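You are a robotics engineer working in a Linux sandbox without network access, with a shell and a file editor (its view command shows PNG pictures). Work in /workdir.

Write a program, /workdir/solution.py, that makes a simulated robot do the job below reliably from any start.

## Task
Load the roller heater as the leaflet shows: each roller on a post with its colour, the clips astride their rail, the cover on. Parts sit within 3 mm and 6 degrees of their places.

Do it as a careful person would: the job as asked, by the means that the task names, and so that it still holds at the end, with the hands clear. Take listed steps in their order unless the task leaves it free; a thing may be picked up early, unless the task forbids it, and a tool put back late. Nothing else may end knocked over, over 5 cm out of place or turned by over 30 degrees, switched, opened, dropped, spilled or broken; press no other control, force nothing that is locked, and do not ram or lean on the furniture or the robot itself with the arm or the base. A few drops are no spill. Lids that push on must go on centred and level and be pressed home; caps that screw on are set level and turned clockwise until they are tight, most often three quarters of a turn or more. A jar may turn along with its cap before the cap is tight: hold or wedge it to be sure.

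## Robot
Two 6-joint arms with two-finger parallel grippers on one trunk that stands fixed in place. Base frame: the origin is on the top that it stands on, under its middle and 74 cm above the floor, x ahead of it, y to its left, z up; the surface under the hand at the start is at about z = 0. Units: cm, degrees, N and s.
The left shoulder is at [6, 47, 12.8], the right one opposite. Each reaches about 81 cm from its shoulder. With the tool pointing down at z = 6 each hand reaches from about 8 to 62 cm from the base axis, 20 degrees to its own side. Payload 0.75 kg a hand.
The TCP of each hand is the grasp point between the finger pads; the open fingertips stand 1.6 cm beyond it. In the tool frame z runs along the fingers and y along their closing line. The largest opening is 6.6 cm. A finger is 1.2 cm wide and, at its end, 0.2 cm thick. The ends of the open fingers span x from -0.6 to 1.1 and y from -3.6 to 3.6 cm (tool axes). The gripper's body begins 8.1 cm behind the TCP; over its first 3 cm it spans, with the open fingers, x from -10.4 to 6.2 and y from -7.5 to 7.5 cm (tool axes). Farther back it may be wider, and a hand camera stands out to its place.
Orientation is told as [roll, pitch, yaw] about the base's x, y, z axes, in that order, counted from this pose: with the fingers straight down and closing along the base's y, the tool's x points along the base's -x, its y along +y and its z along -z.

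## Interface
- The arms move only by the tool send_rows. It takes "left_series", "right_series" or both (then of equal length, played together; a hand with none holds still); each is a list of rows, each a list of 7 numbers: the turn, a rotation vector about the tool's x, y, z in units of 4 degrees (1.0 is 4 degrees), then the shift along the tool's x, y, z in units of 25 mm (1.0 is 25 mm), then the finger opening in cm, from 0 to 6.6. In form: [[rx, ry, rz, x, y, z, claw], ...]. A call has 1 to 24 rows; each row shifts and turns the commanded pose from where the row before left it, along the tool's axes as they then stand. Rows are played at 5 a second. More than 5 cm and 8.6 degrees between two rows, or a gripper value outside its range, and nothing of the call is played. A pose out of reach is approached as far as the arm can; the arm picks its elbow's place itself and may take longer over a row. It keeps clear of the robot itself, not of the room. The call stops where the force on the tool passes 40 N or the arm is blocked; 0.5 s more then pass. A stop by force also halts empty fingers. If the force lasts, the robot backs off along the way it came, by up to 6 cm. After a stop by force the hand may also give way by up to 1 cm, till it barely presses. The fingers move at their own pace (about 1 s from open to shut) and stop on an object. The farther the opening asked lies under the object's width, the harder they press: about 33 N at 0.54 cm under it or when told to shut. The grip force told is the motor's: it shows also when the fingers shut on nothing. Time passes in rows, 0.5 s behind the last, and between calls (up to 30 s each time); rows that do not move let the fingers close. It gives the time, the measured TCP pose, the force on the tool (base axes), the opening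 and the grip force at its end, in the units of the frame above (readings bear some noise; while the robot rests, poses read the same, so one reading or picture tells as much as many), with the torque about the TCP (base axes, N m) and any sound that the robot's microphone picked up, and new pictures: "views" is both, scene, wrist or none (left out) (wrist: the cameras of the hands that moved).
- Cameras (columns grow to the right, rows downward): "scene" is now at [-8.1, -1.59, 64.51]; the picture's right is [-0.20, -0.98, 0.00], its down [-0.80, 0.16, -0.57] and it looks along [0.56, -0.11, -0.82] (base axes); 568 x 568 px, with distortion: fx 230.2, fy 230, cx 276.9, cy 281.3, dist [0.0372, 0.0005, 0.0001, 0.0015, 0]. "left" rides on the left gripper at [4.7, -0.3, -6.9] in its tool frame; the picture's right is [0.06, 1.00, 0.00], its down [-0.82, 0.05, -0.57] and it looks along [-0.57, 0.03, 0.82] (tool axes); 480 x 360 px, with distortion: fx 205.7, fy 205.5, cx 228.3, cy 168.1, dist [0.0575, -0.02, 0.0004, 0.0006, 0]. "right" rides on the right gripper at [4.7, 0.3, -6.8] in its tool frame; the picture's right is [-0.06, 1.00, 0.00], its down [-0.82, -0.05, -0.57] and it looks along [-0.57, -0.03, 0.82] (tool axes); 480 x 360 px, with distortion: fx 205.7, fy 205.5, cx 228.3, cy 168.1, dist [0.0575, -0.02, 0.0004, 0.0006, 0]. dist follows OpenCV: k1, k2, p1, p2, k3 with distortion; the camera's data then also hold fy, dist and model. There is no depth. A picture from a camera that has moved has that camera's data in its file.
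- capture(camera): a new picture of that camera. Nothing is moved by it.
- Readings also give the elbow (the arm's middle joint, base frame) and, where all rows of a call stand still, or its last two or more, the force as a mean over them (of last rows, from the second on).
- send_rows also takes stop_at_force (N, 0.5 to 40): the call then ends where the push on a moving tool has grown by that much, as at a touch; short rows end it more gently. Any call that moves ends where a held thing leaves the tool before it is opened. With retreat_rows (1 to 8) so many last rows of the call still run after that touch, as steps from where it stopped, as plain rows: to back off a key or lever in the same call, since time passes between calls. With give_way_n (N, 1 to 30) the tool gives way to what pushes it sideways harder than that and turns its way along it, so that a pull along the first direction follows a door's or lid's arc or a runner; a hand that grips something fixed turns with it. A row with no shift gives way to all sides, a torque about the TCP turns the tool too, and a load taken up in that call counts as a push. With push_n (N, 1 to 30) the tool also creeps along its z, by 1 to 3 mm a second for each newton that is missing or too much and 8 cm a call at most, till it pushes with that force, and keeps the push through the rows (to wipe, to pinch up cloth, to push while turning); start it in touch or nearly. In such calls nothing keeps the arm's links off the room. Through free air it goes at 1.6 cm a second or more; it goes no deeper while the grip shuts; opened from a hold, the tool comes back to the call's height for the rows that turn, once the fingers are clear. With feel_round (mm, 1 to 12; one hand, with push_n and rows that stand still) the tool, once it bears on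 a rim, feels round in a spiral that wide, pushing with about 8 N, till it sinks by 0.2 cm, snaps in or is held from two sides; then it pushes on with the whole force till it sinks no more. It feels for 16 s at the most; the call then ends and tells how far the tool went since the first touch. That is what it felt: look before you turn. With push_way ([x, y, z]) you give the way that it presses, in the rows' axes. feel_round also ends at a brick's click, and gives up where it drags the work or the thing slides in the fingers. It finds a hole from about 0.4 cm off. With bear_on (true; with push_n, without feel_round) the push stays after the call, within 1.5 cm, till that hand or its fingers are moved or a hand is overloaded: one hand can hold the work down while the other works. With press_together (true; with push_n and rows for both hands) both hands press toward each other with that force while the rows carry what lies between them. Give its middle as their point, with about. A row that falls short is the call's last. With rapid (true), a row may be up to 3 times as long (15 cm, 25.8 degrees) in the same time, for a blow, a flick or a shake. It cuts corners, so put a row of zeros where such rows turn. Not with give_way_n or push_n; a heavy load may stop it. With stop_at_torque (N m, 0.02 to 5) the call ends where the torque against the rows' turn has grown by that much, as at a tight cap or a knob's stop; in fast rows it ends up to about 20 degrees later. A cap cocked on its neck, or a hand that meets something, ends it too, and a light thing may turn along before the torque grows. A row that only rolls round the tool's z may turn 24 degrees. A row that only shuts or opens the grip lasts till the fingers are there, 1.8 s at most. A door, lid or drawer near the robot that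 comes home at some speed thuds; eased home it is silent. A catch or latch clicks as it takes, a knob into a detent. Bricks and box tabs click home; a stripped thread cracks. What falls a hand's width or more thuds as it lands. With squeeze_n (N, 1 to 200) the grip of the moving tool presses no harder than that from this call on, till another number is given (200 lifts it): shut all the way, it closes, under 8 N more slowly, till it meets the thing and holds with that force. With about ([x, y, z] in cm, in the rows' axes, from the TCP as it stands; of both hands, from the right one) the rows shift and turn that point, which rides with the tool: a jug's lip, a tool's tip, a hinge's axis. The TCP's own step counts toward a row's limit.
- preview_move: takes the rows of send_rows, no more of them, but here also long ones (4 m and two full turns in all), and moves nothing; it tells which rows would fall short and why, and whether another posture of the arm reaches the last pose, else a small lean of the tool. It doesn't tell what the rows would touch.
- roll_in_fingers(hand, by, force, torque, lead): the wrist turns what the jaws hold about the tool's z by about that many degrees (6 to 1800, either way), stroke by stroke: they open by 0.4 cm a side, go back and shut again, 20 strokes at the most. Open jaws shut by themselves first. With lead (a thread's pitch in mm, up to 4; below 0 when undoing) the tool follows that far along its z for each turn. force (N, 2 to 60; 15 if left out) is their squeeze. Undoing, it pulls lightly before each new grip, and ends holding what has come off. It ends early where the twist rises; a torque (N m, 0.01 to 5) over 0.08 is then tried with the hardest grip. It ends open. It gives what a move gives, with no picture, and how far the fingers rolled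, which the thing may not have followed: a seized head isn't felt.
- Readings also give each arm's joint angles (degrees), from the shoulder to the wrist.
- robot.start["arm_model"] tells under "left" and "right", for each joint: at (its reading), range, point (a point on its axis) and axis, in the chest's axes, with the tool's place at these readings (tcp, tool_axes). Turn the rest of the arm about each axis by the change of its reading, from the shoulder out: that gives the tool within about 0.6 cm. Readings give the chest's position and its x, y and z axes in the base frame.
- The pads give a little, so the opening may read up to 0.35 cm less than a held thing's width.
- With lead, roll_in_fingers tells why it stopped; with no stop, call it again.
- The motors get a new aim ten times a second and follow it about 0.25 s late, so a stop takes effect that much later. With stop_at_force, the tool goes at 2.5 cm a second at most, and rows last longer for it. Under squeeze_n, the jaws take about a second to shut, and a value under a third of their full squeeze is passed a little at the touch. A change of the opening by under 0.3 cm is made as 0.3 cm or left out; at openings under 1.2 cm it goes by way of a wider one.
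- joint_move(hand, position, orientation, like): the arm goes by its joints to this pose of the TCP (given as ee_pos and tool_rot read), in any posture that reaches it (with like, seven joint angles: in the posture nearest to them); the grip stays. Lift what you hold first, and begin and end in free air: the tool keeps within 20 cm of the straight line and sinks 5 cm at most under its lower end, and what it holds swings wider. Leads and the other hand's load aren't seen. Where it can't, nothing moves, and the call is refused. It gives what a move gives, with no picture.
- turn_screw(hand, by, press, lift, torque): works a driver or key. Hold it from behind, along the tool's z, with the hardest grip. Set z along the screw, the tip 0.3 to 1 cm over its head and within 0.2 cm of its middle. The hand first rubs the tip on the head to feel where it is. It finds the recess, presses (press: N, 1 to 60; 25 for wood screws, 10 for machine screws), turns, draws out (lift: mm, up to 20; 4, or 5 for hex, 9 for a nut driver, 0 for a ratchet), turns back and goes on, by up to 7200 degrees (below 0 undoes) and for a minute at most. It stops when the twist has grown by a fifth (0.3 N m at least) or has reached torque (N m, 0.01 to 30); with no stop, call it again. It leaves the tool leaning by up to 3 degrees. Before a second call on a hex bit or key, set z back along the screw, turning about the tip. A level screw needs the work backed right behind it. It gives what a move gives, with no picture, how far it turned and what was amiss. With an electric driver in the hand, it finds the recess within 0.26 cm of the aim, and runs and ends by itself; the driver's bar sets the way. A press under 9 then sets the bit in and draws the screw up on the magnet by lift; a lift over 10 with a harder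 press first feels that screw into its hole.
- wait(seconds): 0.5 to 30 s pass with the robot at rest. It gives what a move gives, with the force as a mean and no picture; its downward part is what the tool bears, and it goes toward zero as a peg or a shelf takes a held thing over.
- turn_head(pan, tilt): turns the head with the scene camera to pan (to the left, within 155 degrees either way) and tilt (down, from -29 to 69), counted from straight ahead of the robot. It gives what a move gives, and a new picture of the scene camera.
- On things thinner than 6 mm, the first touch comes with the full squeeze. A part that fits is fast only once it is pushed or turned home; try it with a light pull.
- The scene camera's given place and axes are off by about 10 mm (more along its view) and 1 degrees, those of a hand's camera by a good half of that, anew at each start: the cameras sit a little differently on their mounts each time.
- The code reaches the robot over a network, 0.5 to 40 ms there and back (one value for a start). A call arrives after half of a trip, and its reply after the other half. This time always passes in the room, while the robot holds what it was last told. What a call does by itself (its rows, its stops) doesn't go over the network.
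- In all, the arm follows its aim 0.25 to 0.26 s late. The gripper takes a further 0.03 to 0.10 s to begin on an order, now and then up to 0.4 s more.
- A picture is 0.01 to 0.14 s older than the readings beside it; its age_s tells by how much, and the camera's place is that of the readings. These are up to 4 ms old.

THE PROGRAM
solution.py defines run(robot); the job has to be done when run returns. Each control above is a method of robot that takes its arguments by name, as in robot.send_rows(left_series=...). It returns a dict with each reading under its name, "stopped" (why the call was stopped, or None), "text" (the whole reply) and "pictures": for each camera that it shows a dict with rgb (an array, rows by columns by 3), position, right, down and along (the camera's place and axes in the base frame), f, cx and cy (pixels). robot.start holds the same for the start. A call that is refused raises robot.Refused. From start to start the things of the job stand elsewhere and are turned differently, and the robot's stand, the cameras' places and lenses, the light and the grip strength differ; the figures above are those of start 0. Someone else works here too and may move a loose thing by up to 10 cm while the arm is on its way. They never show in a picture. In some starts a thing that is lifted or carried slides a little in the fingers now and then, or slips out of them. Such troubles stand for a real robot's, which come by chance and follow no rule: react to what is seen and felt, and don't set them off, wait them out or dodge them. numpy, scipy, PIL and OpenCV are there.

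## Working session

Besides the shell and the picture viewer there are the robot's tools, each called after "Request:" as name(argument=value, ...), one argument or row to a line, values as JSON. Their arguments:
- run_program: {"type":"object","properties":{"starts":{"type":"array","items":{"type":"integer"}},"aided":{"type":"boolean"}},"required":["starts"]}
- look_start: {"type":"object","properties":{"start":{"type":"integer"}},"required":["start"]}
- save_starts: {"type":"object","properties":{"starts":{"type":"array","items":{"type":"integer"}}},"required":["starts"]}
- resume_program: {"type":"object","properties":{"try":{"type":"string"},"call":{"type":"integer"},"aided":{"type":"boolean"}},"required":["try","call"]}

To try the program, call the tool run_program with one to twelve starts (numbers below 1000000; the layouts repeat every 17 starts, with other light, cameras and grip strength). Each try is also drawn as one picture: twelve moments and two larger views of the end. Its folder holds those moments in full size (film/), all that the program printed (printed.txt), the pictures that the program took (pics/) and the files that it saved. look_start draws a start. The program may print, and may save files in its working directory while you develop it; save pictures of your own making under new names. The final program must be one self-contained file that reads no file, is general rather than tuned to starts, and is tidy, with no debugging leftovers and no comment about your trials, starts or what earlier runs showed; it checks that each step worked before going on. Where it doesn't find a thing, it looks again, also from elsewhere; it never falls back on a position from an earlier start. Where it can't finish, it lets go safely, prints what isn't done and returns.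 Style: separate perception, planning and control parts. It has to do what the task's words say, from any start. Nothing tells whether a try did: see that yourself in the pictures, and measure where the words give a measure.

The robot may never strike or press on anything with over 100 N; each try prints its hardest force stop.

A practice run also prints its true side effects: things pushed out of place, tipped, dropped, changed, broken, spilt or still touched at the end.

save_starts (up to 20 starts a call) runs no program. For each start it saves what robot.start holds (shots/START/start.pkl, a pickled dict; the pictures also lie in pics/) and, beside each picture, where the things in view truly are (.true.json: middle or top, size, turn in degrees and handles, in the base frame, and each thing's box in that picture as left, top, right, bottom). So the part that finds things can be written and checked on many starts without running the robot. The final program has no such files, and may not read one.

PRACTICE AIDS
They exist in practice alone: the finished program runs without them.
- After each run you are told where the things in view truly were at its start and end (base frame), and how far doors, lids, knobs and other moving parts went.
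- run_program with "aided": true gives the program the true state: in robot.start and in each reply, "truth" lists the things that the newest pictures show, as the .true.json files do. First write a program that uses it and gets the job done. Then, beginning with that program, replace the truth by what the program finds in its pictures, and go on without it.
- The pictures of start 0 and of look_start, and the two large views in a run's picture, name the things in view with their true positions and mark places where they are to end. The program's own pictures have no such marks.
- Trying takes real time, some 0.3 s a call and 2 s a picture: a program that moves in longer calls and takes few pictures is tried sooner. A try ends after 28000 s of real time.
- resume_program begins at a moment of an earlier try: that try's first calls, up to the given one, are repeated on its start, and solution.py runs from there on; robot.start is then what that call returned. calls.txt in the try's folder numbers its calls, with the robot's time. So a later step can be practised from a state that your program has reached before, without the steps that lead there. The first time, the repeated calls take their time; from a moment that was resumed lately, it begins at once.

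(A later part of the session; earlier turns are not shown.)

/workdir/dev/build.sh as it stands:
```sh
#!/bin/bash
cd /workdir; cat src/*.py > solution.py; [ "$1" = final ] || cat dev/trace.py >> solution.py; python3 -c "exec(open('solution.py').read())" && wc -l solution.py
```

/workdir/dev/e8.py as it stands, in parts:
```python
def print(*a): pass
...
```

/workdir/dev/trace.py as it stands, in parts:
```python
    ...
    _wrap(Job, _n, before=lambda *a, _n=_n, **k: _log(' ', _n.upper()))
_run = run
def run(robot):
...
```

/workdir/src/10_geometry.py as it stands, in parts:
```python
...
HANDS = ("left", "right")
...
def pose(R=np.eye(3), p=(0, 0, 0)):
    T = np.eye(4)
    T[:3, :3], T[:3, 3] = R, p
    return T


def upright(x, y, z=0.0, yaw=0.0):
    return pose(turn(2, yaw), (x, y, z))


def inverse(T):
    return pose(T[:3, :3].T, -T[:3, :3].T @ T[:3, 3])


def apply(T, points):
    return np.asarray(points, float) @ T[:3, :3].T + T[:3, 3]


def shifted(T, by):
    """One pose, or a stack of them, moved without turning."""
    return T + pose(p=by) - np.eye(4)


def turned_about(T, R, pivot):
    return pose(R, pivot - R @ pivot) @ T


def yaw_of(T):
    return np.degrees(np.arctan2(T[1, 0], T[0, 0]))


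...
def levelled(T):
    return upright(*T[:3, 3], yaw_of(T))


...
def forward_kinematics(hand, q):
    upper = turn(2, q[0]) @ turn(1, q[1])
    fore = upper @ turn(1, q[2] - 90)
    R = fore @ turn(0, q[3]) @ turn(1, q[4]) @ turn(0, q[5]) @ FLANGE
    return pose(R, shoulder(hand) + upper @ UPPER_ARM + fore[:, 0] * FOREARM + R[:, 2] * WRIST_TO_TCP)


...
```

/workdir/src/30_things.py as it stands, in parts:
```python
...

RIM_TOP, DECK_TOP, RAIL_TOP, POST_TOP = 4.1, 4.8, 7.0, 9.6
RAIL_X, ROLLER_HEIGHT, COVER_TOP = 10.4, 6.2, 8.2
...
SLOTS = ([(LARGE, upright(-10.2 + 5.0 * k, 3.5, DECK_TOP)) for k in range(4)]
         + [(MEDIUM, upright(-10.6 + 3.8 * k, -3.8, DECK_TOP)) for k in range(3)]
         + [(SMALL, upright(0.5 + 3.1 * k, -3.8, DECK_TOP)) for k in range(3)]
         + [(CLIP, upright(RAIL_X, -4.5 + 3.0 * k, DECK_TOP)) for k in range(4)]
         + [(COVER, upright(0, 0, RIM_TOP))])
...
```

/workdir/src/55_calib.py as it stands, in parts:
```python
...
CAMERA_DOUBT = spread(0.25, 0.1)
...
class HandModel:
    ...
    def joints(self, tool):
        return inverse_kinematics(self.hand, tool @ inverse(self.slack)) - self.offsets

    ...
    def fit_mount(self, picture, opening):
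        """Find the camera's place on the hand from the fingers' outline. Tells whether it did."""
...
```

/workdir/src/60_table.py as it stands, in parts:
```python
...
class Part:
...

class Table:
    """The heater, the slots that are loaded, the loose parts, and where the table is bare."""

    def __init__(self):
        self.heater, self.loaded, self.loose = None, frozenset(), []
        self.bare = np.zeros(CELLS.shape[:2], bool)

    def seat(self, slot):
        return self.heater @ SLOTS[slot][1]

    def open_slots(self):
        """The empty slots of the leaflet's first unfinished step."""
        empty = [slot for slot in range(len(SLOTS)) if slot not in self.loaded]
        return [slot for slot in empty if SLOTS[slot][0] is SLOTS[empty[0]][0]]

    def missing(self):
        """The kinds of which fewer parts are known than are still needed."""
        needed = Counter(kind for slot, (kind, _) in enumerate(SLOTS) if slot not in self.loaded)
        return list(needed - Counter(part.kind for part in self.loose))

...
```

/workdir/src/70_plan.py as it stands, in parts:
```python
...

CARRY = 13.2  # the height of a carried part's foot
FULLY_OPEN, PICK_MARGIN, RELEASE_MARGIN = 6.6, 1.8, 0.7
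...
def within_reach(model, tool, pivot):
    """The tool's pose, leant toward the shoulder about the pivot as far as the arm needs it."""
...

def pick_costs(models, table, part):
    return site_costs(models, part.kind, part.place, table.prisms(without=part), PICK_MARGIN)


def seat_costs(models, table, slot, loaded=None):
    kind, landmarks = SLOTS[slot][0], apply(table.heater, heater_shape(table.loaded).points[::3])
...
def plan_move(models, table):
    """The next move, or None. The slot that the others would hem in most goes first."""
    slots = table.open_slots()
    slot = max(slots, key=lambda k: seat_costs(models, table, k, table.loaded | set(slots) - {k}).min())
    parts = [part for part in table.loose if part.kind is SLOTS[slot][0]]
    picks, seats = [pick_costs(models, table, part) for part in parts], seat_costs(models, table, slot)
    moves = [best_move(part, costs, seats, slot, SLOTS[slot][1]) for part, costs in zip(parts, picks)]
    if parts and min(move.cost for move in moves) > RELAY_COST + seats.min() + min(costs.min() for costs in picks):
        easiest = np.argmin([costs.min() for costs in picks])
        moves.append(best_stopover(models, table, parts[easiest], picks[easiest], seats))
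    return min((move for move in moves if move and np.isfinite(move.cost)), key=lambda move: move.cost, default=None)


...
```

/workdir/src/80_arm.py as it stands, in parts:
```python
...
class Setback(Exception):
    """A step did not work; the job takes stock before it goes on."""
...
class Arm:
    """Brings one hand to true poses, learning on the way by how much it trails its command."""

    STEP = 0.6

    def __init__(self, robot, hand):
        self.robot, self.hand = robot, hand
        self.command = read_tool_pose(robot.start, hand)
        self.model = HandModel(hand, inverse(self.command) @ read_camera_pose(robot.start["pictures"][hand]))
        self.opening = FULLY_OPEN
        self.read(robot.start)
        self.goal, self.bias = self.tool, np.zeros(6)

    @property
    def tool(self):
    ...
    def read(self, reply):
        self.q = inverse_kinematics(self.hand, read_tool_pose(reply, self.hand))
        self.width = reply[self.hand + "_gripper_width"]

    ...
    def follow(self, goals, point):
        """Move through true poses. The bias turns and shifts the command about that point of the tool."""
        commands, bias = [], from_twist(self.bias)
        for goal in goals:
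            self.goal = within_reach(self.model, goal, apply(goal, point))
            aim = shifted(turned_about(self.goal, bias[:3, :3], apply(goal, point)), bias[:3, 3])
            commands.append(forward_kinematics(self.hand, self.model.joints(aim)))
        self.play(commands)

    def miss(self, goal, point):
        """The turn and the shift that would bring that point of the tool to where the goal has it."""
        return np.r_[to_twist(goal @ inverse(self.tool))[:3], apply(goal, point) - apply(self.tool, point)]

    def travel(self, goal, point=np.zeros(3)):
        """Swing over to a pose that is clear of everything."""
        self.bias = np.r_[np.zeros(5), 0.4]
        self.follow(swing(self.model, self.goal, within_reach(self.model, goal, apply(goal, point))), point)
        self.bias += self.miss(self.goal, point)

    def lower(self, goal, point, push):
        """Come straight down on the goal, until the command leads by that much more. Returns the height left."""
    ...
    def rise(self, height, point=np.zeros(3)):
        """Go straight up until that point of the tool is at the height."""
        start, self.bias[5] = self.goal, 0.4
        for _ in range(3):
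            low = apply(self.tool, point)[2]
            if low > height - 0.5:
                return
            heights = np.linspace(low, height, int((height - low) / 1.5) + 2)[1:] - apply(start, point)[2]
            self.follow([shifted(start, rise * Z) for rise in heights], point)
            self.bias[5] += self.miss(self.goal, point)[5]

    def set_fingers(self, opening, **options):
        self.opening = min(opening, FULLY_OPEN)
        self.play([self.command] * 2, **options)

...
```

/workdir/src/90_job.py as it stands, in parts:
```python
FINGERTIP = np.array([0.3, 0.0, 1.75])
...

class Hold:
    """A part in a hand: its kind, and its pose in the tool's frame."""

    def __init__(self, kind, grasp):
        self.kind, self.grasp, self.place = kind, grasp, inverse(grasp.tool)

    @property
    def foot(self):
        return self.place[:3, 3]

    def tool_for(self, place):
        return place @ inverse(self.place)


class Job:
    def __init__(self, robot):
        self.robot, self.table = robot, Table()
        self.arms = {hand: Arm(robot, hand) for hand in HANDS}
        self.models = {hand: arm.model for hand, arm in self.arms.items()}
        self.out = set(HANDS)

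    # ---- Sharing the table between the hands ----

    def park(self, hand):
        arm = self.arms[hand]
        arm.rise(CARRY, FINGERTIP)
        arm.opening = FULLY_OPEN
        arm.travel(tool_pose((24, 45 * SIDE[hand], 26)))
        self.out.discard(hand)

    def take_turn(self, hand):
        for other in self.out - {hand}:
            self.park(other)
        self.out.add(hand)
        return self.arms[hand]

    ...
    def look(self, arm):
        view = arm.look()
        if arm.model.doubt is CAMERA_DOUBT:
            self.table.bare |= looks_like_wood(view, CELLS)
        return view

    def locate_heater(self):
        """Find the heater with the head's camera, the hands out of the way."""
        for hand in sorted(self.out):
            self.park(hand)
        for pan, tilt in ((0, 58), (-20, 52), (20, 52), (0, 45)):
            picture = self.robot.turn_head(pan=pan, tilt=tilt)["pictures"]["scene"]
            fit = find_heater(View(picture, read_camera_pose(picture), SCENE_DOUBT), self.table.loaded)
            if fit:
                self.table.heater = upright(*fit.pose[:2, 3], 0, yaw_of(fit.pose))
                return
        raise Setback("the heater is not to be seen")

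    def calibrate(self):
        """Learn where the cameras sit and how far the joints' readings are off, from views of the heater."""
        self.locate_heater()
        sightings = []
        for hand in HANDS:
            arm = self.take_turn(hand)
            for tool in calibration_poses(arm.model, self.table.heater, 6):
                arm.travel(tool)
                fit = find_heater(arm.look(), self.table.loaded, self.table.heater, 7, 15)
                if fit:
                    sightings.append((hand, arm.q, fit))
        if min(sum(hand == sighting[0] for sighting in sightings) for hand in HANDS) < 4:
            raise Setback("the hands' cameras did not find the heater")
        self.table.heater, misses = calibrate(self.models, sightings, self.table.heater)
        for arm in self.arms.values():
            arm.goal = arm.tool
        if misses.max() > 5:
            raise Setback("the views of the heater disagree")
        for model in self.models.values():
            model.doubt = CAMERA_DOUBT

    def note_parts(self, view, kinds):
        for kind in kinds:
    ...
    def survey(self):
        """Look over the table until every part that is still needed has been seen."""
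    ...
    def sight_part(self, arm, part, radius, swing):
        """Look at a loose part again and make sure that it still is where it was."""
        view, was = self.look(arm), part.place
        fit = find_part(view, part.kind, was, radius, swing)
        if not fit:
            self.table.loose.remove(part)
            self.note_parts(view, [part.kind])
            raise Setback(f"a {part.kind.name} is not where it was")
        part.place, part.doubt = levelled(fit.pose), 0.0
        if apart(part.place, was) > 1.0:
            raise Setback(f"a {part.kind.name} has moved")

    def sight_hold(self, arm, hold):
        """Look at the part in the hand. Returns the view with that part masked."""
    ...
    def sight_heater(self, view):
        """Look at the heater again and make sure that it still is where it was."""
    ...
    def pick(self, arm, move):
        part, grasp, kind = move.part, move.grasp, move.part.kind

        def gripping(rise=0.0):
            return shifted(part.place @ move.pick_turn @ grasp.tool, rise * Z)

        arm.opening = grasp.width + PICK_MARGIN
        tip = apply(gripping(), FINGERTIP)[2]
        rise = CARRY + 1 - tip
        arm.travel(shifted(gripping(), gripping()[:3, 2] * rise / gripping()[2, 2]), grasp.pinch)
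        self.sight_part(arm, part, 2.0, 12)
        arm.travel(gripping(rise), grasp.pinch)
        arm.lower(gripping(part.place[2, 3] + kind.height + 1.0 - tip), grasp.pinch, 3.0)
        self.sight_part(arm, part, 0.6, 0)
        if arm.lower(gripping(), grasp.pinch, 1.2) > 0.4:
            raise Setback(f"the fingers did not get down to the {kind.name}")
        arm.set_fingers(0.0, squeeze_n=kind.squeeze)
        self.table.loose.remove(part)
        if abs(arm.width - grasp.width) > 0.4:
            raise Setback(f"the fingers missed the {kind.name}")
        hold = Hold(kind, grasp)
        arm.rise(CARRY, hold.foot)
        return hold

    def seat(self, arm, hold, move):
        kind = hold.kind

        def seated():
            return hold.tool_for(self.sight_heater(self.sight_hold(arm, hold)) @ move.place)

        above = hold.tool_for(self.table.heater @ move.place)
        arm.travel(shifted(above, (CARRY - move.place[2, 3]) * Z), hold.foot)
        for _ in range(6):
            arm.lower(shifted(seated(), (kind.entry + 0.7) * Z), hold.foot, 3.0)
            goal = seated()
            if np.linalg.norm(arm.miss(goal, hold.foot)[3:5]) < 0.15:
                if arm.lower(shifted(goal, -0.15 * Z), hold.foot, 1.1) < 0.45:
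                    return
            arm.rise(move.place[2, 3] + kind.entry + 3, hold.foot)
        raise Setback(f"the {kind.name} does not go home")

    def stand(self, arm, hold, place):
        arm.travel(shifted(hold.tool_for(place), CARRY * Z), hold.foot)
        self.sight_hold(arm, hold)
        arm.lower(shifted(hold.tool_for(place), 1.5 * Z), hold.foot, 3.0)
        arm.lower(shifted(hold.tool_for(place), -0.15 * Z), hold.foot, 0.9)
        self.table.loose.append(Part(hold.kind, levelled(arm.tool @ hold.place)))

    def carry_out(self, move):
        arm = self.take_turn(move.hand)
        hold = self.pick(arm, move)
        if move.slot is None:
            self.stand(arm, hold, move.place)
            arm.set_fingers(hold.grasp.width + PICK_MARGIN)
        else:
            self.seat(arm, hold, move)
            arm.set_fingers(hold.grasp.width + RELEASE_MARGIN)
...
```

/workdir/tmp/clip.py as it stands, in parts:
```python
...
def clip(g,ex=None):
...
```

```bash
cd /workdir && head -2 runs/010_start7/trace.txt | cut -c1-700; sed -n '/CALIB/,/Traceback/p' runs/010_start7/trace.txt | cut -c1-170
```

```text
   0 {'stopped': None, 'text': 'every row is in reach', 'every row is in reach': '', 'truth': [{'name': 'roller heater', 'centre': [27.7, 0.2, 4.8], 'size': [27.0, 15.0, 9.6], 'yaw': -84.0, 'tilt': 0, 'foot_top_z': [0.0, 9.6]}, {'name': 'large roller', 'centre': [48.0, 21.5, 3.7], 'size': [3.7, 3.7, 6.2], 'yaw': -150.0, 'tilt': 0, 'foot_top_z': [0.6, 6.8]}, {'name': 'large roller', 'centre': [35.0, 27.0, 3.7], 'size': [3.7, 3.7, 6.2], 'yaw': 174.0, 'tilt': 0, 'foot_top_z': [0.6, 6.8]}, {'name': 'large roller', 'centre': [28.7, 29.4, 3.7], 'size': [3.7, 3.7, 6.2], 'yaw': -159.0, 'tilt': 0, 'foot_top_z': [0.6, 6.8]}, {'name': 'large roller', 'centre':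 [26.3, 36.5, 3.7], 'size': [3.7, 3.7, 6.2]
   0 {'stopped': None, 'text': 'every row is in reach', 'every row is in reach': '', 'truth': [{'name': 'roller heater', 'centre': [27.7, 0.2, 4.8], 'size': [27.0, 15.0, 9.6], 'yaw': -84.0, 'tilt': 0, 'foot_top_z': [0.0, 9.6]}, {'name': 'large roller', 'centre': [48.0, 21.5, 3.7], 'size': [3.7, 3.7, 6.2], 'yaw': -150.0, 'tilt': 0, 'foot_top_z': [0.6, 6.8]}, {'name': 'large roller', 'centre': [35.0, 27.0, 3.7], 'size': [3.7, 3.7, 6.2], 'yaw': 174.0, 'tilt': 0, 'foot_top_z': [0.6, 6.8]}, {'name': 'large roller', 'centre': [28.7, 29.4, 3.7], 'size': [3.7, 3.7, 6.2], 'yaw': -159.0, 'tilt': 0, 'foot_top_z': [0.6, 6.8]}, {'name': 'large roller', 'centre': [26.3, 36.5, 3.7], 'size': [3.7, 3.7, 6.2]
  29 CALIB [1.8 0.5 1.4 1.0 1.3 1.0 1.3 0.9 0.8 1.4 1.0 1.1] ['[0.3 0.3 -0.3 0.1 2.3 -2.1]', '[0.8 0.5 -0.3 -1.4 0.5 0.8]']
  29   SURVEY
  29   PARK
  30       go r [24.12 -45.12 26.26] miss [-1.0 0.5 0.3] [-0.12 0.12 -0.26] bias [0.00 0.00 0.40] F [7 2 5] w 6.6
  31       go l [26.77 24.48 26.65] miss [0.3 -0.1 -0.7] [0.22 -0.51 -0.65] bias [0.00 0.00 0.40] F [-7 7 -6] w 6.6
  32     standing large purple roller 90/93 s0.89 at [34.68 27.14 -0.09] yaw -0.0 tilt 0.1 d  sd [0.07 0.03 0.17]
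  32     standing large purple roller 74/78 s0.83 at [28.21 29.55 0.05] yaw 0.0 tilt 0.4 d  sd [0.04 0.04 0.17]
  32     standing large purple roller 86/90 s0.92 at [47.77 21.74 0.17] yaw -0.0 tilt 0.2 d  sd [0.15 0.05 0.18]
  32     standing medium pink roller 108/112 s0.95 at [35.31 37.35 0.14] yaw 0.0 tilt 0.2 d  sd [0.07 0.05 0.16]
  32     standing medium pink roller 79/79 s0.86 at [25.78 21.00 0.16] yaw -0.0 tilt 0.0 d  sd [0.03 0.05 0.21]
  32     standing small green roller 108/111 s0.79 at [41.27 35.72 -0.05] yaw -0.0 tilt 0.2 d  sd [0.11 0.05 0.18]
  32     standing small green roller 104/113 s0.83 at [47.15 38.17 -0.12] yaw -0.0 tilt 0.2 d  sd [0.14 0.07 0.17]
  32     standing small green roller 102/113 s0.87 at [34.86 20.48 -0.03] yaw 0.0 tilt 0.3 d  sd [0.09 0.05 0.23]
  33       go l [25.57 43.84 26.59] miss [0.7 -0.1 0.3] [-0.16 0.09 -0.59] bias [0.00 0.00 0.40] F [8 -3 5] w 6.6
  34     standing large purple roller 79/84 s0.87 at [25.82 36.40 0.05] yaw 0.0 tilt 0.2 d  sd [0.04 0.05 0.18]
  34     standing large purple roller 100/107 s0.89 at [28.30 29.17 0.03] yaw -0.0 tilt 0.2 d  sd [0.05 0.09 0.16]
  34     standing medium pink roller 109/114 s0.91 at [35.47 37.04 0.19] yaw 0.0 tilt 0.2 d  sd [0.09 0.05 0.19]
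  34     standing medium pink roller 108/113 s0.92 at [47.12 29.10 0.33] yaw -0.0 tilt 0.1 d  sd [0.16 0.10 0.17]
  34     standing medium pink roller 104/112 s0.92 at [25.90 20.63 0.15] yaw 0.0 tilt 0.1 d  sd [0.04 0.13 0.15]
  35       go l [40.76 29.35 26.57] miss [0.6 -0.3 -0.3] [0.31 -0.30 -0.57] bias [0.00 0.00 0.40] F [-11 6 -8] w 6.6
  36   PARK
  37       go l [24.31 45.10 26.45] miss [1.1 -0.2 0.1] [-0.31 -0.10 -0.45] bias [0.00 0.00 0.40] F [8 -0 4] w 6.6
  38       go r [26.91 -24.00 26.55] miss [-0.6 0.1 0.7] [0.27 0.46 -0.55] bias [0.00 0.00 0.40] F [-6 -8 -6] w 6.6
  39     standing clip 133/164 s0.87 at [23.46 -21.72 0.26] yaw 86.3 tilt 0.1 d  sd [0.04 0.02 0.20]
  39     standing clip 146/172 s0.73 at [29.75 -29.60 0.31] yaw -12.8 tilt 0.2 d  sd [0.05 0.01 0.18]
  39     standing cover 147/191 s0.91 at [43.46 -32.46 0.08] yaw 90.8 tilt 0.5 d  sd [0.04 0.05 0.05]
  40       go r [25.91 -43.65 26.38] miss [-0.9 0.3 0.1] [-0.12 -0.02 -0.38] bias [0.00 0.00 0.40] F [8 2 5] w 6.6
  41     standing clip 192/224 s0.89 at [23.50 -21.57 0.19] yaw 86.3 tilt 0.4 d  sd [0.13 0.01 0.18]
  41     standing clip 113/167 s0.75 at [29.76 -29.45 0.16] yaw -15.1 tilt 0.2 d  sd [0.04 0.12 0.21]
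  41     standing clip 105/161 s0.79 at [26.85 -41.45 -0.26] yaw -92.2 tilt 0.2 d  sd [0.03 0.05 0.22]
  41     standing clip 96/156 s0.65 at [26.72 -35.40 0.08] yaw 89.2 tilt 0.1 d  sd [0.07 0.04 0.22]
  41 PLAN ('left', 'large purple roller', '[28.2 29.6 0.0]', 'grasp', 0, 'slot', 1, '[-5.2 3.5 4.8]', 'cost 0.5')
  41   PARK
  42       go r [24.13 -45.00 26.33] miss [-1.0 -0.0 -0.3] [-0.13 0.00 -0.33] bias [0.00 0.00 0.40] F [8 2 6] w 6.6
  42   PICK
  43       go l [28.03 29.85 15.08] miss [0.7 0.1 -0.5] [0.18 -0.30 -0.83] bias [0.00 0.00 0.40] F [-3 3 0] w 5.4
  44     find large purple roller 75/78 s0.94 at [28.23 29.42 0.22] yaw 0.0 tilt 0.3 d [-0.2 -0.2 0.0][0.02 -0.13 0.17] sd [0.03 0.03 0.09]
  45       go l [28.01 29.64 15.01] miss [0.6 0.2 -0.3] [0.22 -0.22 -0.59] bias [0.00 0.00 0.40] F [-6 6 -5] w 5.4
  46       go l [28.51 29.13 12.68] miss [0.4 0.4 0.2] [-0.28 0.29 -0.61] bias [0.22 -0.22 -0.19] F [1 -0 6] w 5.4
  47       go l [28.37 29.21 10.90] miss [0.3 0.3 0.2] [-0.14 0.21 0.01] bias [0.03 -0.02 -0.80] F [0 -0 6] w 5.4
  48       go l [28.22 29.34 9.92] miss [0.2 0.2 -0.1] [0.01 0.08 0.10] bias [-0.06 0.13 -0.79] F [1 -0 5] w 5.4
  49       go l [28.26 29.42 9.33] miss [0.2 0.1 -0.1] [-0.03 0.00 -0.00] bias [-0.06 0.18 -0.69] F [0 -2 6] w 5.4
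  50       go l [28.24 29.42 8.66] miss [0.2 0.1 -0.1] [-0.01 0.00 0.06] bias [-0.08 0.18 -0.69] F [1 0 6] w 5.4
  51       go l [28.21 29.44 8.08] miss [0.2 0.1 -0.1] [0.02 -0.02 -0.02] bias [-0.08 0.19 -0.63] F [1 -1 5] w 5.4
  52       go l [28.22 29.44 7.71] miss [0.1 0.1 -0.1] [0.02 -0.02 -0.07] bias [-0.06 0.17 -0.65] F [1 -1 6] w 5.4
  52     lowered, left 0.07 miss [0.02 -0.02]
  53     find large purple roller 74/80 s0.85 at [28.19 29.45 0.37] yaw 0.0 tilt 0.3 d [-0.1 -0.3 0.0][-0.04 0.04 0.15] sd [0.02 0.02 0.04]
  54       go l [28.31 29.45 6.64] miss [-0.4 -0.0 0.1] [-0.11 0.01 0.16] bias [-0.05 0.16 -0.72] F [1 -0 6] w 5.4
  55       go l [28.21 29.43 6.06] miss [-0.0 -0.1 0.1] [-0.02 0.02 -0.03] bias [-0.13 0.17 -0.56] F [1 -1 6] w 5.4
  56       go l [28.18 29.41 5.55] miss [-0.0 -0.1 0.2] [0.01 0.04 -0.09] bias [-0.14 0.18 -0.58] F [-0 -2 6] w 5.4
  57       go l [28.19 29.43 4.85] miss [-0.1 -0.2 0.2] [0.01 0.02 0.10] bias [-0.13 0.21 -0.67] F [-0 -1 5] w 5.4
  58       go l [28.18 29.45 4.47] miss [0.0 -0.1 0.2] [0.01 0.00 -0.00] bias [-0.13 0.23 -0.57] F [1 -1 6] w 5.4
  58     lowered, left 0.00 miss [0.01 0.00]
  59     fingers 0.0 -> 3.6
  60       go l [27.97 29.57 12.94] miss [-1.2 -1.7 0.0] [0.22 -0.12 0.26] bias [-0.12 0.23 0.40] F [0 -2 -6] w 3.6
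  60   SEAT
  61       go l [30.23 5.98 13.95] miss [0.3 -0.0 0.3] [0.05 -0.21 -0.75] bias [0.00 0.00 0.40] F [-8 15 -7] w 3.6
  62     fit large purple roller 70/71 s0.81 at [30.34 5.96 14.07] yaw -14.1 tilt 0.9 d [0.4 -0.8 0.0][0.08 0.05 0.10] sd [0.02 0.02 0.02]
  62     fit heater 294/345 s0.00 at [27.36 0.26 0.00] yaw -83.8 tilt 0.0 d [0.0 0.0 0.1][-0.03 0.01 0.00] sd [0.01 0.01 0.02]
  63       go l [30.51 5.64 13.37] miss [0.1 0.8 -0.1] [-0.24 0.16 -0.43] bias [0.05 -0.21 -0.35] F [2 -2 6] w 3.6
  64       go l [30.17 5.67 12.30] miss [-0.1 0.0 -0.1] [0.11 0.13 0.28] bias [-0.12 -0.10 -0.78] F [3 -5 6] w 3.6
  65       go l [30.28 5.69 11.78] miss [-0.0 -0.0 -0.1] [-0.01 0.11 -0.08] bias [-0.05 -0.01 -0.50] F [1 -5 5] w 3.6
  66       go l [30.30 5.69 11.22] miss [-0.0 -0.0 -0.1] [-0.03 0.11 -0.04] bias [-0.05 0.07 -0.58] F [3 -4 6] w 3.6
  67       go l [30.23 5.79 10.39] miss [-0.3 -0.1 -0.2] [0.05 0.01 0.23] bias [-0.07 0.15 -0.62] F [2 -6 5] w 3.6
  68       go l [30.25 5.80 10.36] miss [-0.3 -0.1 -0.1] [0.03 -0.00 -0.05] bias [-0.04 0.15 -0.38] F [2 -5 4] w 3.6
  68     lowered, left 0.05 miss [0.03 -0.00]
  69     fit large purple roller 71/71 s0.78 at [30.25 5.86 10.25] yaw -13.7 tilt 0.2 d [-0.0 -0.1 -0.0][0.01 -0.00 -0.00] sd [0.02 0.02 0.02]
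  69     fit heater 184/222 s0.00 at [27.33 0.27 0.02] yaw -83.9 tilt 0.1 d [-0.1 -0.1 -0.1][-0.02 -0.02 0.02] sd [0.01 0.02 0.02]
  70       go l [30.35 5.72 8.68] miss [0.2 0.2 0.1] [-0.08 0.10 -0.47] bias [-0.02 0.15 -0.44] F [1 -2 5] w 3.6
  71       go l [30.32 5.77 7.31] miss [0.2 0.2 0.1] [-0.06 0.05 0.11] bias [-0.07 0.22 -0.91] F [1 -3 5] w 3.6
  72       go l [30.30 5.80 6.78] miss [0.3 0.2 0.0] [-0.03 0.02 -0.08] bias [-0.11 0.25 -0.80] F [1 -2 5] w 3.6
  73       go l [30.32 5.81 6.19] miss [0.4 0.3 0.0] [-0.05 0.01 -0.01] bias [-0.13 0.27 -0.87] F [2 -4 5] w 3.6
  74       go l [30.30 5.83 5.49] miss [0.1 0.1 0.0] [-0.03 -0.01 0.10] bias [-0.17 0.27 -0.88] F [0 -0 4] w 3.6
  75       go l [30.30 5.80 4.98] miss [0.2 0.1 0.0] [-0.04 0.01 -0.09] bias [-0.19 0.27 -0.78] F [2 -4 4] w 3.6
  76       go l [30.30 5.78 4.73] miss [0.3 0.2 -0.1] [-0.03 0.04 -0.07] bias [-0.21 0.28 -0.87] F [4 -7 10] w 3.61
  76     lowered, left 0.07 miss [-0.03 0.04]
  77     fingers 4.2700000000000005 -> 4.32
  78       go l [29.91 6.17 13.00] miss [-2.3 -1.4 -0.0] [0.31 -0.35 1.20] bias [-0.24 0.30 0.40] F [0 -0 -7] w 4.32
  79       go l [29.95 6.13 14.26] miss [-2.3 -1.4 0.1] [0.27 -0.31 -0.06] bias [-0.24 0.30 1.60] F [-0 1 -7] w 4.32
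  79 PLAN ('left', 'large purple roller', '[25.8 36.4 0.0]', 'grasp', 1, 'slot', 0, '[-10.2 3.5 4.8]', 'cost 0.7')
  79   PICK
  80       go l [24.79 36.98 14.65] miss [0.3 0.1 0.0] [-0.20 0.13 -0.40] bias [0.00 0.00 0.40] F [8 -6 3] w 5.41
  81     find large purple roller 76/90 s0.92 at [25.85 36.49 0.19] yaw 0.0 tilt 0.1 d [-0.1 -0.0 0.0][0.03 0.08 0.14] sd [0.03 0.03 0.10]
  82       go l [25.47 36.73 14.77] miss [0.4 -0.1 -0.0] [0.38 -0.24 -0.37] bias [0.00 0.00 0.40] F [-8 3 -4] w 5.41
  83       go l [26.22 36.19 12.59] miss [0.7 0.6 0.1] [-0.37 0.30 -0.66] bias [0.38 -0.24 0.03] F [0 1 6] w 5.41
  84       go l [25.98 36.35 10.80] miss [0.3 0.6 0.0] [-0.14 0.14 0.04] bias [0.12 -0.03 -0.63] F [0 -0 6] w 5.41
  85       go l [25.95 36.38 9.95] miss [0.3 0.6 0.0] [-0.11 0.10 -0.01] bias [0.03 0.06 -0.60] F [-0 0 6] w 5.41
  86       go l [25.88 36.39 9.33] miss [0.2 0.0 0.1] [-0.03 0.09 0.02] bias [-0.05 0.14 -0.60] F [-0 -1 6] w 5.41
  87       go l [25.87 36.51 8.76] miss [0.3 0.1 0.1] [-0.02 -0.02 -0.04] bias [-0.07 0.20 -0.58] F [0 -1 6] w 5.41
  88       go l [25.86 36.53 8.16] miss [0.3 0.1 -0.0] [-0.01 -0.04 0.00] bias [-0.08 0.19 -0.62] F [-1 0 6] w 5.41
  89       go l [25.85 36.45 7.58] miss [-0.1 0.0 0.0] [-0.00 0.04 0.01] bias [-0.08 0.16 -0.62] F [0 2 6] w 5.41
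  89     lowered, left -0.01 miss [-0.00 0.04]
  90     find large purple roller 73/95 s0.95 at [25.80 36.55 0.40] yaw 0.0 tilt 0.2 d [-0.1 -0.1 -0.0][-0.05 0.06 0.21] sd [0.02 0.02 0.04]
  91       go l [25.80 36.46 6.76] miss [-0.2 0.0 -0.1] [-0.00 0.09 -0.01] bias [-0.08 0.19 -0.60] F [-0 1 6] w 5.41
  92       go l [25.91 36.58 6.12] miss [-0.1 0.0 -0.1] [-0.12 -0.03 0.04] bias [-0.09 0.25 -0.62] F [-0 -1 6] w 5.41
  93       go l [25.86 36.56 5.47] miss [-0.1 0.1 0.0] [-0.06 -0.01 0.05] bias [-0.17 0.23 -0.57] F [1 1 6] w 5.41
  94       go l [25.78 36.53 4.89] miss [-0.1 0.1 0.0] [0.02 0.02 -0.02] bias [-0.21 0.23 -0.52] F [0 0 6] w 5.41
  95       go l [25.82 36.47 4.52] miss [-0.1 0.1 0.0] [-0.02 0.08 -0.02] bias [-0.20 0.24 -0.54] F [0 1 7] w 5.41
  95     lowered, left 0.02 miss [-0.02 0.08]
  96     fingers 0.0 -> 3.6
  97       go l [25.26 36.70 13.04] miss [-0.4 -1.9 0.1] [0.53 -0.15 0.16] bias [-0.22 0.29 0.40] F [2 -2 -8] w 3.6
  97   SEAT
  98       go l [29.79 11.07 13.80] miss [0.2 -0.3 0.1] [-0.06 -0.29 -0.60] bias [0.00 0.00 0.40] F [-7 12 -6] w 3.6
  99     fit large purple roller 64/88 s0.87 at [29.87 11.00 14.00] yaw -54.1 tilt 0.6 d [0.3 -0.6 0.0][0.05 0.04 0.18] sd [0.02 0.02 0.02]
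  99     fit heater 187/210 s0.00 at [27.37 0.27 0.02] yaw -83.9 tilt 0.3 d [0.3 0.0 0.0][0.01 0.03 0.02] sd [0.02 0.02 0.03]
 100       go l [29.76 10.57 13.49] miss [0.3 0.4 -0.2] [-0.02 0.21 -0.57] bias [-0.06 -0.29 -0.20] F [1 -2 5] w 3.6
 101       go l [29.74 10.56 12.56] miss [0.4 0.4 -0.1] [-0.00 0.22 0.11] bias [-0.08 -0.14 -0.77] F [2 -2 5] w 3.6
 102       go l [29.66 10.72 11.91] miss [0.2 0.4 -0.1] [0.07 0.06 0.05] bias [-0.08 0.02 -0.67] F [2 -3 4] w 3.6
 103       go l [29.77 10.70 11.44] miss [0.3 0.5 -0.0] [-0.03 0.08 -0.13] bias [-0.03 0.06 -0.62] F [-1 0 3] w 3.6
 104       go l [29.74 10.77 10.95] miss [0.0 0.3 -0.0] [-0.00 0.01 -0.11] bias [-0.05 0.11 -0.75] F [1 -1 5] w 3.6
 105       go l [29.73 10.76 10.28] miss [0.0 0.3 -0.0] [0.01 0.02 0.07] bias [-0.05 0.12 -0.86] F [0 -2 4] w 3.6
 105     lowered, left -0.06 miss [0.01 0.02]
 106     fit large purple roller 66/89 s0.79 at [29.75 10.81 10.15] yaw -53.8 tilt 0.8 d [0.3 0.0 0.0][-0.00 0.03 0.00] sd [0.02 0.02 0.02]
 106     fit heater 140/159 s0.00 at [27.36 0.25 0.01] yaw -83.9 tilt 0.2 d [0.2 0.1 -0.0][0.01 -0.01 0.01] sd [0.02 0.02 0.03]
 107       go l [29.80 10.72 8.23] miss [-0.2 0.4 0.4] [-0.06 0.04 -0.06] bias [-0.05 0.13 -0.79] F [0 -2 4] w 3.6
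 108       go l [29.75 10.71 7.26] miss [-0.1 -0.1 0.1] [-0.01 0.05 -0.05] bias [-0.09 0.16 -0.85] F [1 -1 4] w 3.6
 109       go l [29.76 10.77 6.66] miss [0.0 -0.2 0.1] [-0.02 -0.01 0.00] bias [-0.09 0.20 -0.91] F [1 -3 4] w 3.6
 110       go l [29.74 10.75 5.97] miss [-0.1 -0.2 -0.0] [-0.00 0.01 0.09] bias [-0.10 0.19 -0.91] F [1 -2 4] w 3.6
 111       go l [29.79 10.76 5.34] miss [0.1 0.0 0.0] [-0.05 0.00 0.04] bias [-0.10 0.20 -0.82] F [-0 -1 5] w 3.6
 112       go l [29.80 10.77 4.80] miss [0.1 0.0 0.0] [-0.05 -0.01 -0.07] bias [-0.14 0.20 -0.78] F [2 -1 5] w 3.6
 113       go l [29.80 10.73 4.75] miss [0.1 0.2 0.0] [-0.06 0.03 -0.07] bias [-0.17 0.19 -0.85] F [4 -3 12] w 3.61
 113     lowered, left 0.07 miss [-0.06 0.03]
 114     fingers 4.2700000000000005 -> 4.3
 115       go l [29.40 11.03 13.32] miss [-1.7 -1.3 0.1] [0.28 -0.27 0.88] bias [-0.22 0.21 0.40] F [-0 0 -7] w 4.3
 116       go l [29.41 11.08 14.22] miss [-1.7 -1.3 0.1] [0.28 -0.32 -0.02] bias [-0.22 0.21 1.28] F [-1 -0 -7] w 4.3
 116 PLAN ('left', 'large purple roller', '[34.7 27.1 -0.1]', 'grasp', 1, 'slot', 2, '[-0.2 3.5 4.8]', 'cost 0.6')
 116   PICK
 117       go l [33.90 27.92 14.31] miss [-0.1 -0.9 0.0] [-0.15 0.33 -0.06] bias [0.00 0.00 0.40] F [9 -7 2] w 5.4
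 118     find large purple roller 80/88 s0.93 at [34.56 27.00 0.22] yaw -0.0 tilt 0.2 d [-0.0 -0.2 -0.0][-0.12 -0.14 0.31] sd [0.03 0.03 0.09]
 119       go l [34.34 27.04 15.13] miss [0.8 0.0 -0.0] [0.21 -0.04 -0.56] bias [0.00 0.00 0.40] F [-8 7 -5] w 5.4
 120       go l [34.84 26.73 12.85] miss [0.2 0.2 -0.0] [-0.28 0.27 -0.65] bias [0.21 -0.04 -0.16] F [1 -0 5] w 5.4
 121       go l [34.66 26.86 10.98] miss [0.2 0.3 -0.1] [-0.10 0.14 0.09] bias [0.01 0.15 -0.81] F [2 -1 5] w 5.4
 122       go l [34.54 26.96 10.07] miss [0.1 0.4 0.0] [0.01 0.04 0.06] bias [-0.06 0.25 -0.73] F [0 -1 6] w 5.4
 123       go l [34.58 27.08 9.43] miss [-0.1 0.2 0.1] [-0.03 -0.08 0.04] bias [-0.05 0.28 -0.66] F [2 -2 6] w 5.4
 124       go l [34.67 27.00 8.83] miss [-0.0 0.3 -0.0] [-0.12 -0.00 0.00] bias [-0.07 0.22 -0.63] F [1 -1 5] w 5.4
 125       go l [34.57 27.05 8.23] miss [-0.1 0.2 -0.0] [-0.02 -0.05 -0.00] bias [-0.15 0.22 -0.62] F [2 0 6] w 5.4
 126       go l [34.57 27.04 7.81] miss [-0.1 0.2 -0.0] [-0.02 -0.04 -0.03] bias [-0.16 0.18 -0.62] F [1 -1 6] w 5.4
 126     lowered, left 0.03 miss [-0.02 -0.04]
 127     find large purple roller NONE
 127     standing large purple roller 85/115 s0.93 at [47.83 21.56 0.33] yaw 0.0 tilt 0.3 d  sd [0.08 0.05 0.05]
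 127 SETBACK a large purple roller is not where it was
 127 Traceback (most recent call last):
```

```bash
cd /workdir && sed -i 's/RIM_TOP, DECK_TOP, RAIL_TOP, POST_TOP = 4.1, 4.8, 7.0, 9.6/RIM_TOP, DECK_TOP, RAIL_TOP, POST_TOP = 4.3, 5.0, 7.2, 9.6/' src/30_things.py && python3 - <<'E'
p='/workdir/src/80_arm.py'; s=open(p).read()
s=s.replace('''    STEP = 0.6
''','''    STEP = 0.6
    FRICTION = np.array([0.15, 0.85, 0.4, 0.2, 0.3, 0.24])  # by how much each joint trails while it turns
''')
s=s.replace("        self.goal, self.bias = self.tool, np.zeros(6)\n\n    @property","        self.goal, self.bias, self.heading = self.tool, np.zeros(6), np.zeros(6)\n\n    @property")
s=s.replace('''            self.goal = within_reach(self.model, goal, apply(goal, point))
            aim = shifted(turned_about(self.goal, bias[:3, :3], apply(goal, point)), bias[:3, 3])
            commands.append(forward_kinematics(self.hand, self.model.joints(aim)))
''','''            last, self.goal = self.goal, within_reach(self.model, goal, apply(goal, point))
            self.heading = np.clip(self.heading + 6 * (self.model.joints(self.goal) - self.model.joints(last)), -1, 1)
            aim = shifted(turned_about(self.goal, bias[:3, :3], apply(goal, point)), bias[:3, 3])
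            commands.append(forward_kinematics(self.hand, self.model.joints(aim) + self.heading * self.FRICTION))
''')
s=s.replace('''        self.bias = np.r_[np.zeros(5), 0.4]
''','''        self.bias = np.zeros(6)
''').replace("start, self.bias[5] = self.goal, 0.4","start, self.bias[5] = self.goal, 0.0")
open(p,'w').write(s)

p='/workdir/src/70_plan.py'; s=open(p).read()
s=s.replace("CARRY = 13.2 ","CARRY = 13.5 ")
s=s.replace('''def pick_costs(models, table, part):
''','''def pick_costs(models, table, part):
    if isinstance(part, Hold):
        return np.array([[[0 if hand == part.hand and grasp is part.grasp else np.inf] for grasp in part.kind.grasps]
                         for hand in HANDS])
''')
s=s.replace("    parts = [part for part in table.loose if part.kind is SLOTS[slot][0]]\n","    parts = [table.hold] if table.hold else [part for part in table.loose if part.kind is SLOTS[slot][0]]\n")
open(p,'w').write(s)

p='/workdir/src/60_table.py'; s=open(p).read()
s=s.replace('''class Table:
    """The heater, the slots that are loaded, the loose parts, and where the table is bare."""

    def __init__(self):
        self.heater, self.loaded, self.loose = None, frozenset(), []
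''','''class Hold:
    """A part in a hand. Its place is given in the tool's frame; origin is where it came from."""

    def __init__(self, kind, hand, grasp, origin):
        self.kind, self.hand, self.grasp, self.origin, self.place = kind, hand, grasp, origin, inverse(grasp.tool)

    @property
    def foot(self):
        return self.place[:3, 3]

    def tool_for(self, place):
        return place @ inverse(self.place)


class Table:
    """The heater, the slots that are loaded, the parts that are loose or in a hand, and where the table is bare."""

    def __init__(self):
        self.heater, self.loaded, self.loose, self.hold = None, frozenset(), [], None
''')
open(p,'w').write(s)

p='/workdir/src/90_job.py'; s=open(p).read()
a=s.index('class Hold:'); b=s.index('class Job:'); s=s[:a]+s[b:]
s=s.replace("        self.out = set(HANDS)\n","        self.out, self.calibrated, self.heater_lost = set(HANDS), False, False\n")
s=s.replace('''        arm.rise(CARRY, FINGERTIP)
        arm.opening = FULLY_OPEN
''','''        arm.rise(CARRY, FINGERTIP)
''')
s=s.replace("        if arm.model.doubt is CAMERA_DOUBT:\n","        if self.calibrated:\n")
s=s.replace('''                self.table.heater = upright(*fit.pose[:2, 3], 0, yaw_of(fit.pose))
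                return
''','''                self.table.heater, self.heater_lost = upright(*fit.pose[:2, 3], 0, yaw_of(fit.pose)), False
                return
''')
s=s.replace('''            model.doubt = CAMERA_DOUBT
''','''            model.doubt = CAMERA_DOUBT
        self.calibrated = True
''')
s=s.replace('''        if not fit:
            raise Setback("the heater is not where it was")
''','''        if not fit:
            self.heater_lost = True
            raise Setback("the heater is not where it was")
''')
a=s.index("        arm.set_fingers(0.0, squeeze_n")
s=s[:a]+'''        arm.set_fingers(0.0, squeeze_n=kind.squeeze)
        self.table.loose.remove(part)
        if abs(arm.width - grasp.width) > 0.4:
            raise Setback(f"the fingers missed the {kind.name}")
        self.table.hold = Hold(kind, arm.hand, grasp, part.place @ move.pick_turn)
        arm.rise(CARRY, self.table.hold.foot)

    def seat(self, arm, hold, move):
        kind = hold.kind

        def seated(rise=0.0):
            return shifted(hold.tool_for(heater @ move.place), rise * Z)

        heater = self.table.heater
        arm.travel(seated(CARRY - move.place[2, 3]), hold.foot)
        for _ in range(4):
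            heater = self.sight_heater(self.sight_hold(arm, hold))
            arm.lower(seated(kind.entry + 0.7), hold.foot, 3.0)
            heater = self.sight_heater(self.sight_hold(arm, hold))
            if (np.linalg.norm(arm.miss(seated(), hold.foot)[3:5]) < 0.15
                    and arm.lower(seated(max(kind.entry - 0.8, 0)), hold.foot, 1.1) < 0.3
                    and arm.lower(seated(-0.1), hold.foot, 1.1) < 0.4):
                heater = self.sight_heater(self.sight_hold(arm, hold))
                if np.linalg.norm(arm.miss(seated(), hold.foot)[3:]) < 0.3:
                    return
            arm.rise(move.place[2, 3] + kind.entry + 3, hold.foot)
        raise Setback(f"the {kind.name} does not go home")

    def stand(self, arm, hold, place):
        arm.travel(shifted(hold.tool_for(place), (CARRY - place[2, 3]) * Z), hold.foot)
        self.sight_hold(arm, hold)
        arm.lower(shifted(hold.tool_for(place), 1.0 * Z), hold.foot, 3.0)
        arm.lower(shifted(hold.tool_for(place), -0.3 * Z), hold.foot, 0.6)
        self.table.loose.append(Part(hold.kind, levelled(arm.tool @ hold.place)))

    def let_go(self, arm, margin):
        self.table.hold = None
        arm.set_fingers(arm.width + margin)
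        arm.rise(CARRY + 1, FINGERTIP)

    def carry_out(self, move):
        arm = self.take_turn(move.hand)
        if not self.table.hold:
            self.pick(arm, move)
        if move.slot is None:
            self.stand(arm, self.table.hold, move.place)
            self.let_go(arm, PICK_MARGIN)
        else:
            self.seat(arm, self.table.hold, move)
            self.table.loaded |= {move.slot}
            self.let_go(arm, RELEASE_MARGIN)

    # ---- The job ----

    def recover(self):
        """Bring the hands up to where they can move freely."""
        for hand in sorted(self.out):
            arm, hold = self.arms[hand], self.table.hold
            if hold and hold.hand == hand and arm.width > hold.grasp.width - 0.6:
                arm.rise(CARRY, hold.foot)
            elif arm.opening == 0:
                self.let_go(arm, PICK_MARGIN)
            else:
                arm.rise(CARRY + 1, FINGERTIP)

    def advance(self):
        """Take the next step."""
        if not self.calibrated:
            self.calibrate()
        elif self.heater_lost:
            self.locate_heater()
        elif self.table.missing() and not self.table.hold:
            self.survey()
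            if self.table.missing():
                raise Setback("not found: " + ", ".join(kind.name for kind in self.table.missing()))
        else:
            move = plan_move(self.models, self.table)
            if not move:
                raise Setback("no hand can bring the next part to its place")
            self.carry_out(move)

    def run(self):
        for hand, arm in self.arms.items():
            arm.model.fit_mount(self.robot.start["pictures"][hand], arm.width)
        setbacks, shaken = 0, False
        while self.table.open_slots() and setbacks < 4:
            try:
                if shaken:
                    self.recover()
                shaken, done = False, len(self.table.loaded)
                self.advance()
                setbacks *= len(self.table.loaded) == done
            except Setback as setback:
                print(setback)
                setbacks, shaken = setbacks + 1, True
        for hand in sorted(self.out):
            self.park(hand)


def run(robot):
    Job(robot).run()
'''
open(p,'w').write(s)
E
sed -i 's/^_run = run/def print(*a): _log("PRINT", *a) if not str(a[0]).startswith("calls") else __builtins__["print"](*a) if isinstance(__builtins__, dict) else __builtins__.print(*a)\n_run = run/' dev/trace.py; dev/build.sh
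```

```text
1471 solution.py
```

Request:
run_program(
  starts=[7],
  aided=true,
)

```text
start 7: the program ran to its end; ended at 440 s after 386 calls; force stops 0; side effects: roller small is still touched; picture: runs/011_start7/film.png
truly, at the start (base frame, cm): roller heater middle [27.7, 0.2, 4.8], turned -84.0 degrees; large roller middle [48.0, 21.5, 3.7], turned -150.0 degrees; large roller middle [35.0, 27.0, 3.7], turned 174.0 degrees; large roller middle [28.7, 29.4, 3.7], turned -159.0 degrees; large roller middle [26.3, 36.5, 3.7], turned -90.0 degrees; medium roller middle [47.4, 29.0, 3.7], turned -157.0 degrees; medium roller middle [35.8, 37.0, 3.7], turned -90.0 degrees; medium roller middle [26.3, 21.0, 3.7], turned -90.0 degrees; small roller middle [41.5, 35.3, 3.7], turned -111.0 degrees; small roller middle [47.2, 37.6, 3.7], turned -49.0 degrees; small roller middle [35.1, 20.5, 3.7], turned 86.0 degrees; roller clip middle [23.7, -21.7, 2.5], turned 87.0 degrees; roller clip middle [29.9, -29.6, 2.5], turned 167.0 degrees; roller clip middle [26.8, -35.5, 2.5], turned -90.0 degrees; roller clip middle [26.8, -41.5, 2.5], turned -90.0 degrees; clear roller cover middle [43.4, -32.5, 5.7], turned -90.0 degrees
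truly, at the end (base frame, cm): roller heater middle [27.7, 0.2, 4.8], turned -84.0 degrees; large roller middle [31.7, -4.2, 8.1], turned 137.0 degrees; large roller middle [31.1, 0.7, 8.1], turned 171.0 degrees; large roller middle [30.7, 5.7, 8.1], turned -143.0 degrees; large roller middle [30.1, 10.7, 8.1], turned -114.0 degrees; medium roller middle [22.9, 10.3, 8.1], turned 168.0 degrees; medium roller middle [23.6, 2.8, 8.1], turned 155.0 degrees; medium roller middle [23.2, 6.6, 8.1], turned -116.0 degrees; small roller middle [23.9, 44.9, 23.7], turned -102.0 degrees; small roller middle [47.2, 37.6, 3.7], turned -49.0 degrees; small roller middle [35.1, 20.5, 3.7], turned 86.0 degrees; roller clip middle [23.7, -21.7, 2.5], turned 87.0 degrees; roller clip middle [29.9, -29.6, 2.5], turned 167.0 degrees; roller clip middle [26.8, -35.5, 2.5], turned -90.0 degrees; roller clip middle [26.8, -41.5, 2.5], turned -90.0 degrees; clear roller cover middle [43.4, -32.5, 5.7], turned -90.0 degrees
calls 386 | 371 SETBACK the heater is not where it was | 377 SETBACK the heater is not where it was | 381 SETBACK the heater is not where it was | 385 SETBACK the heater is not where it was
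```

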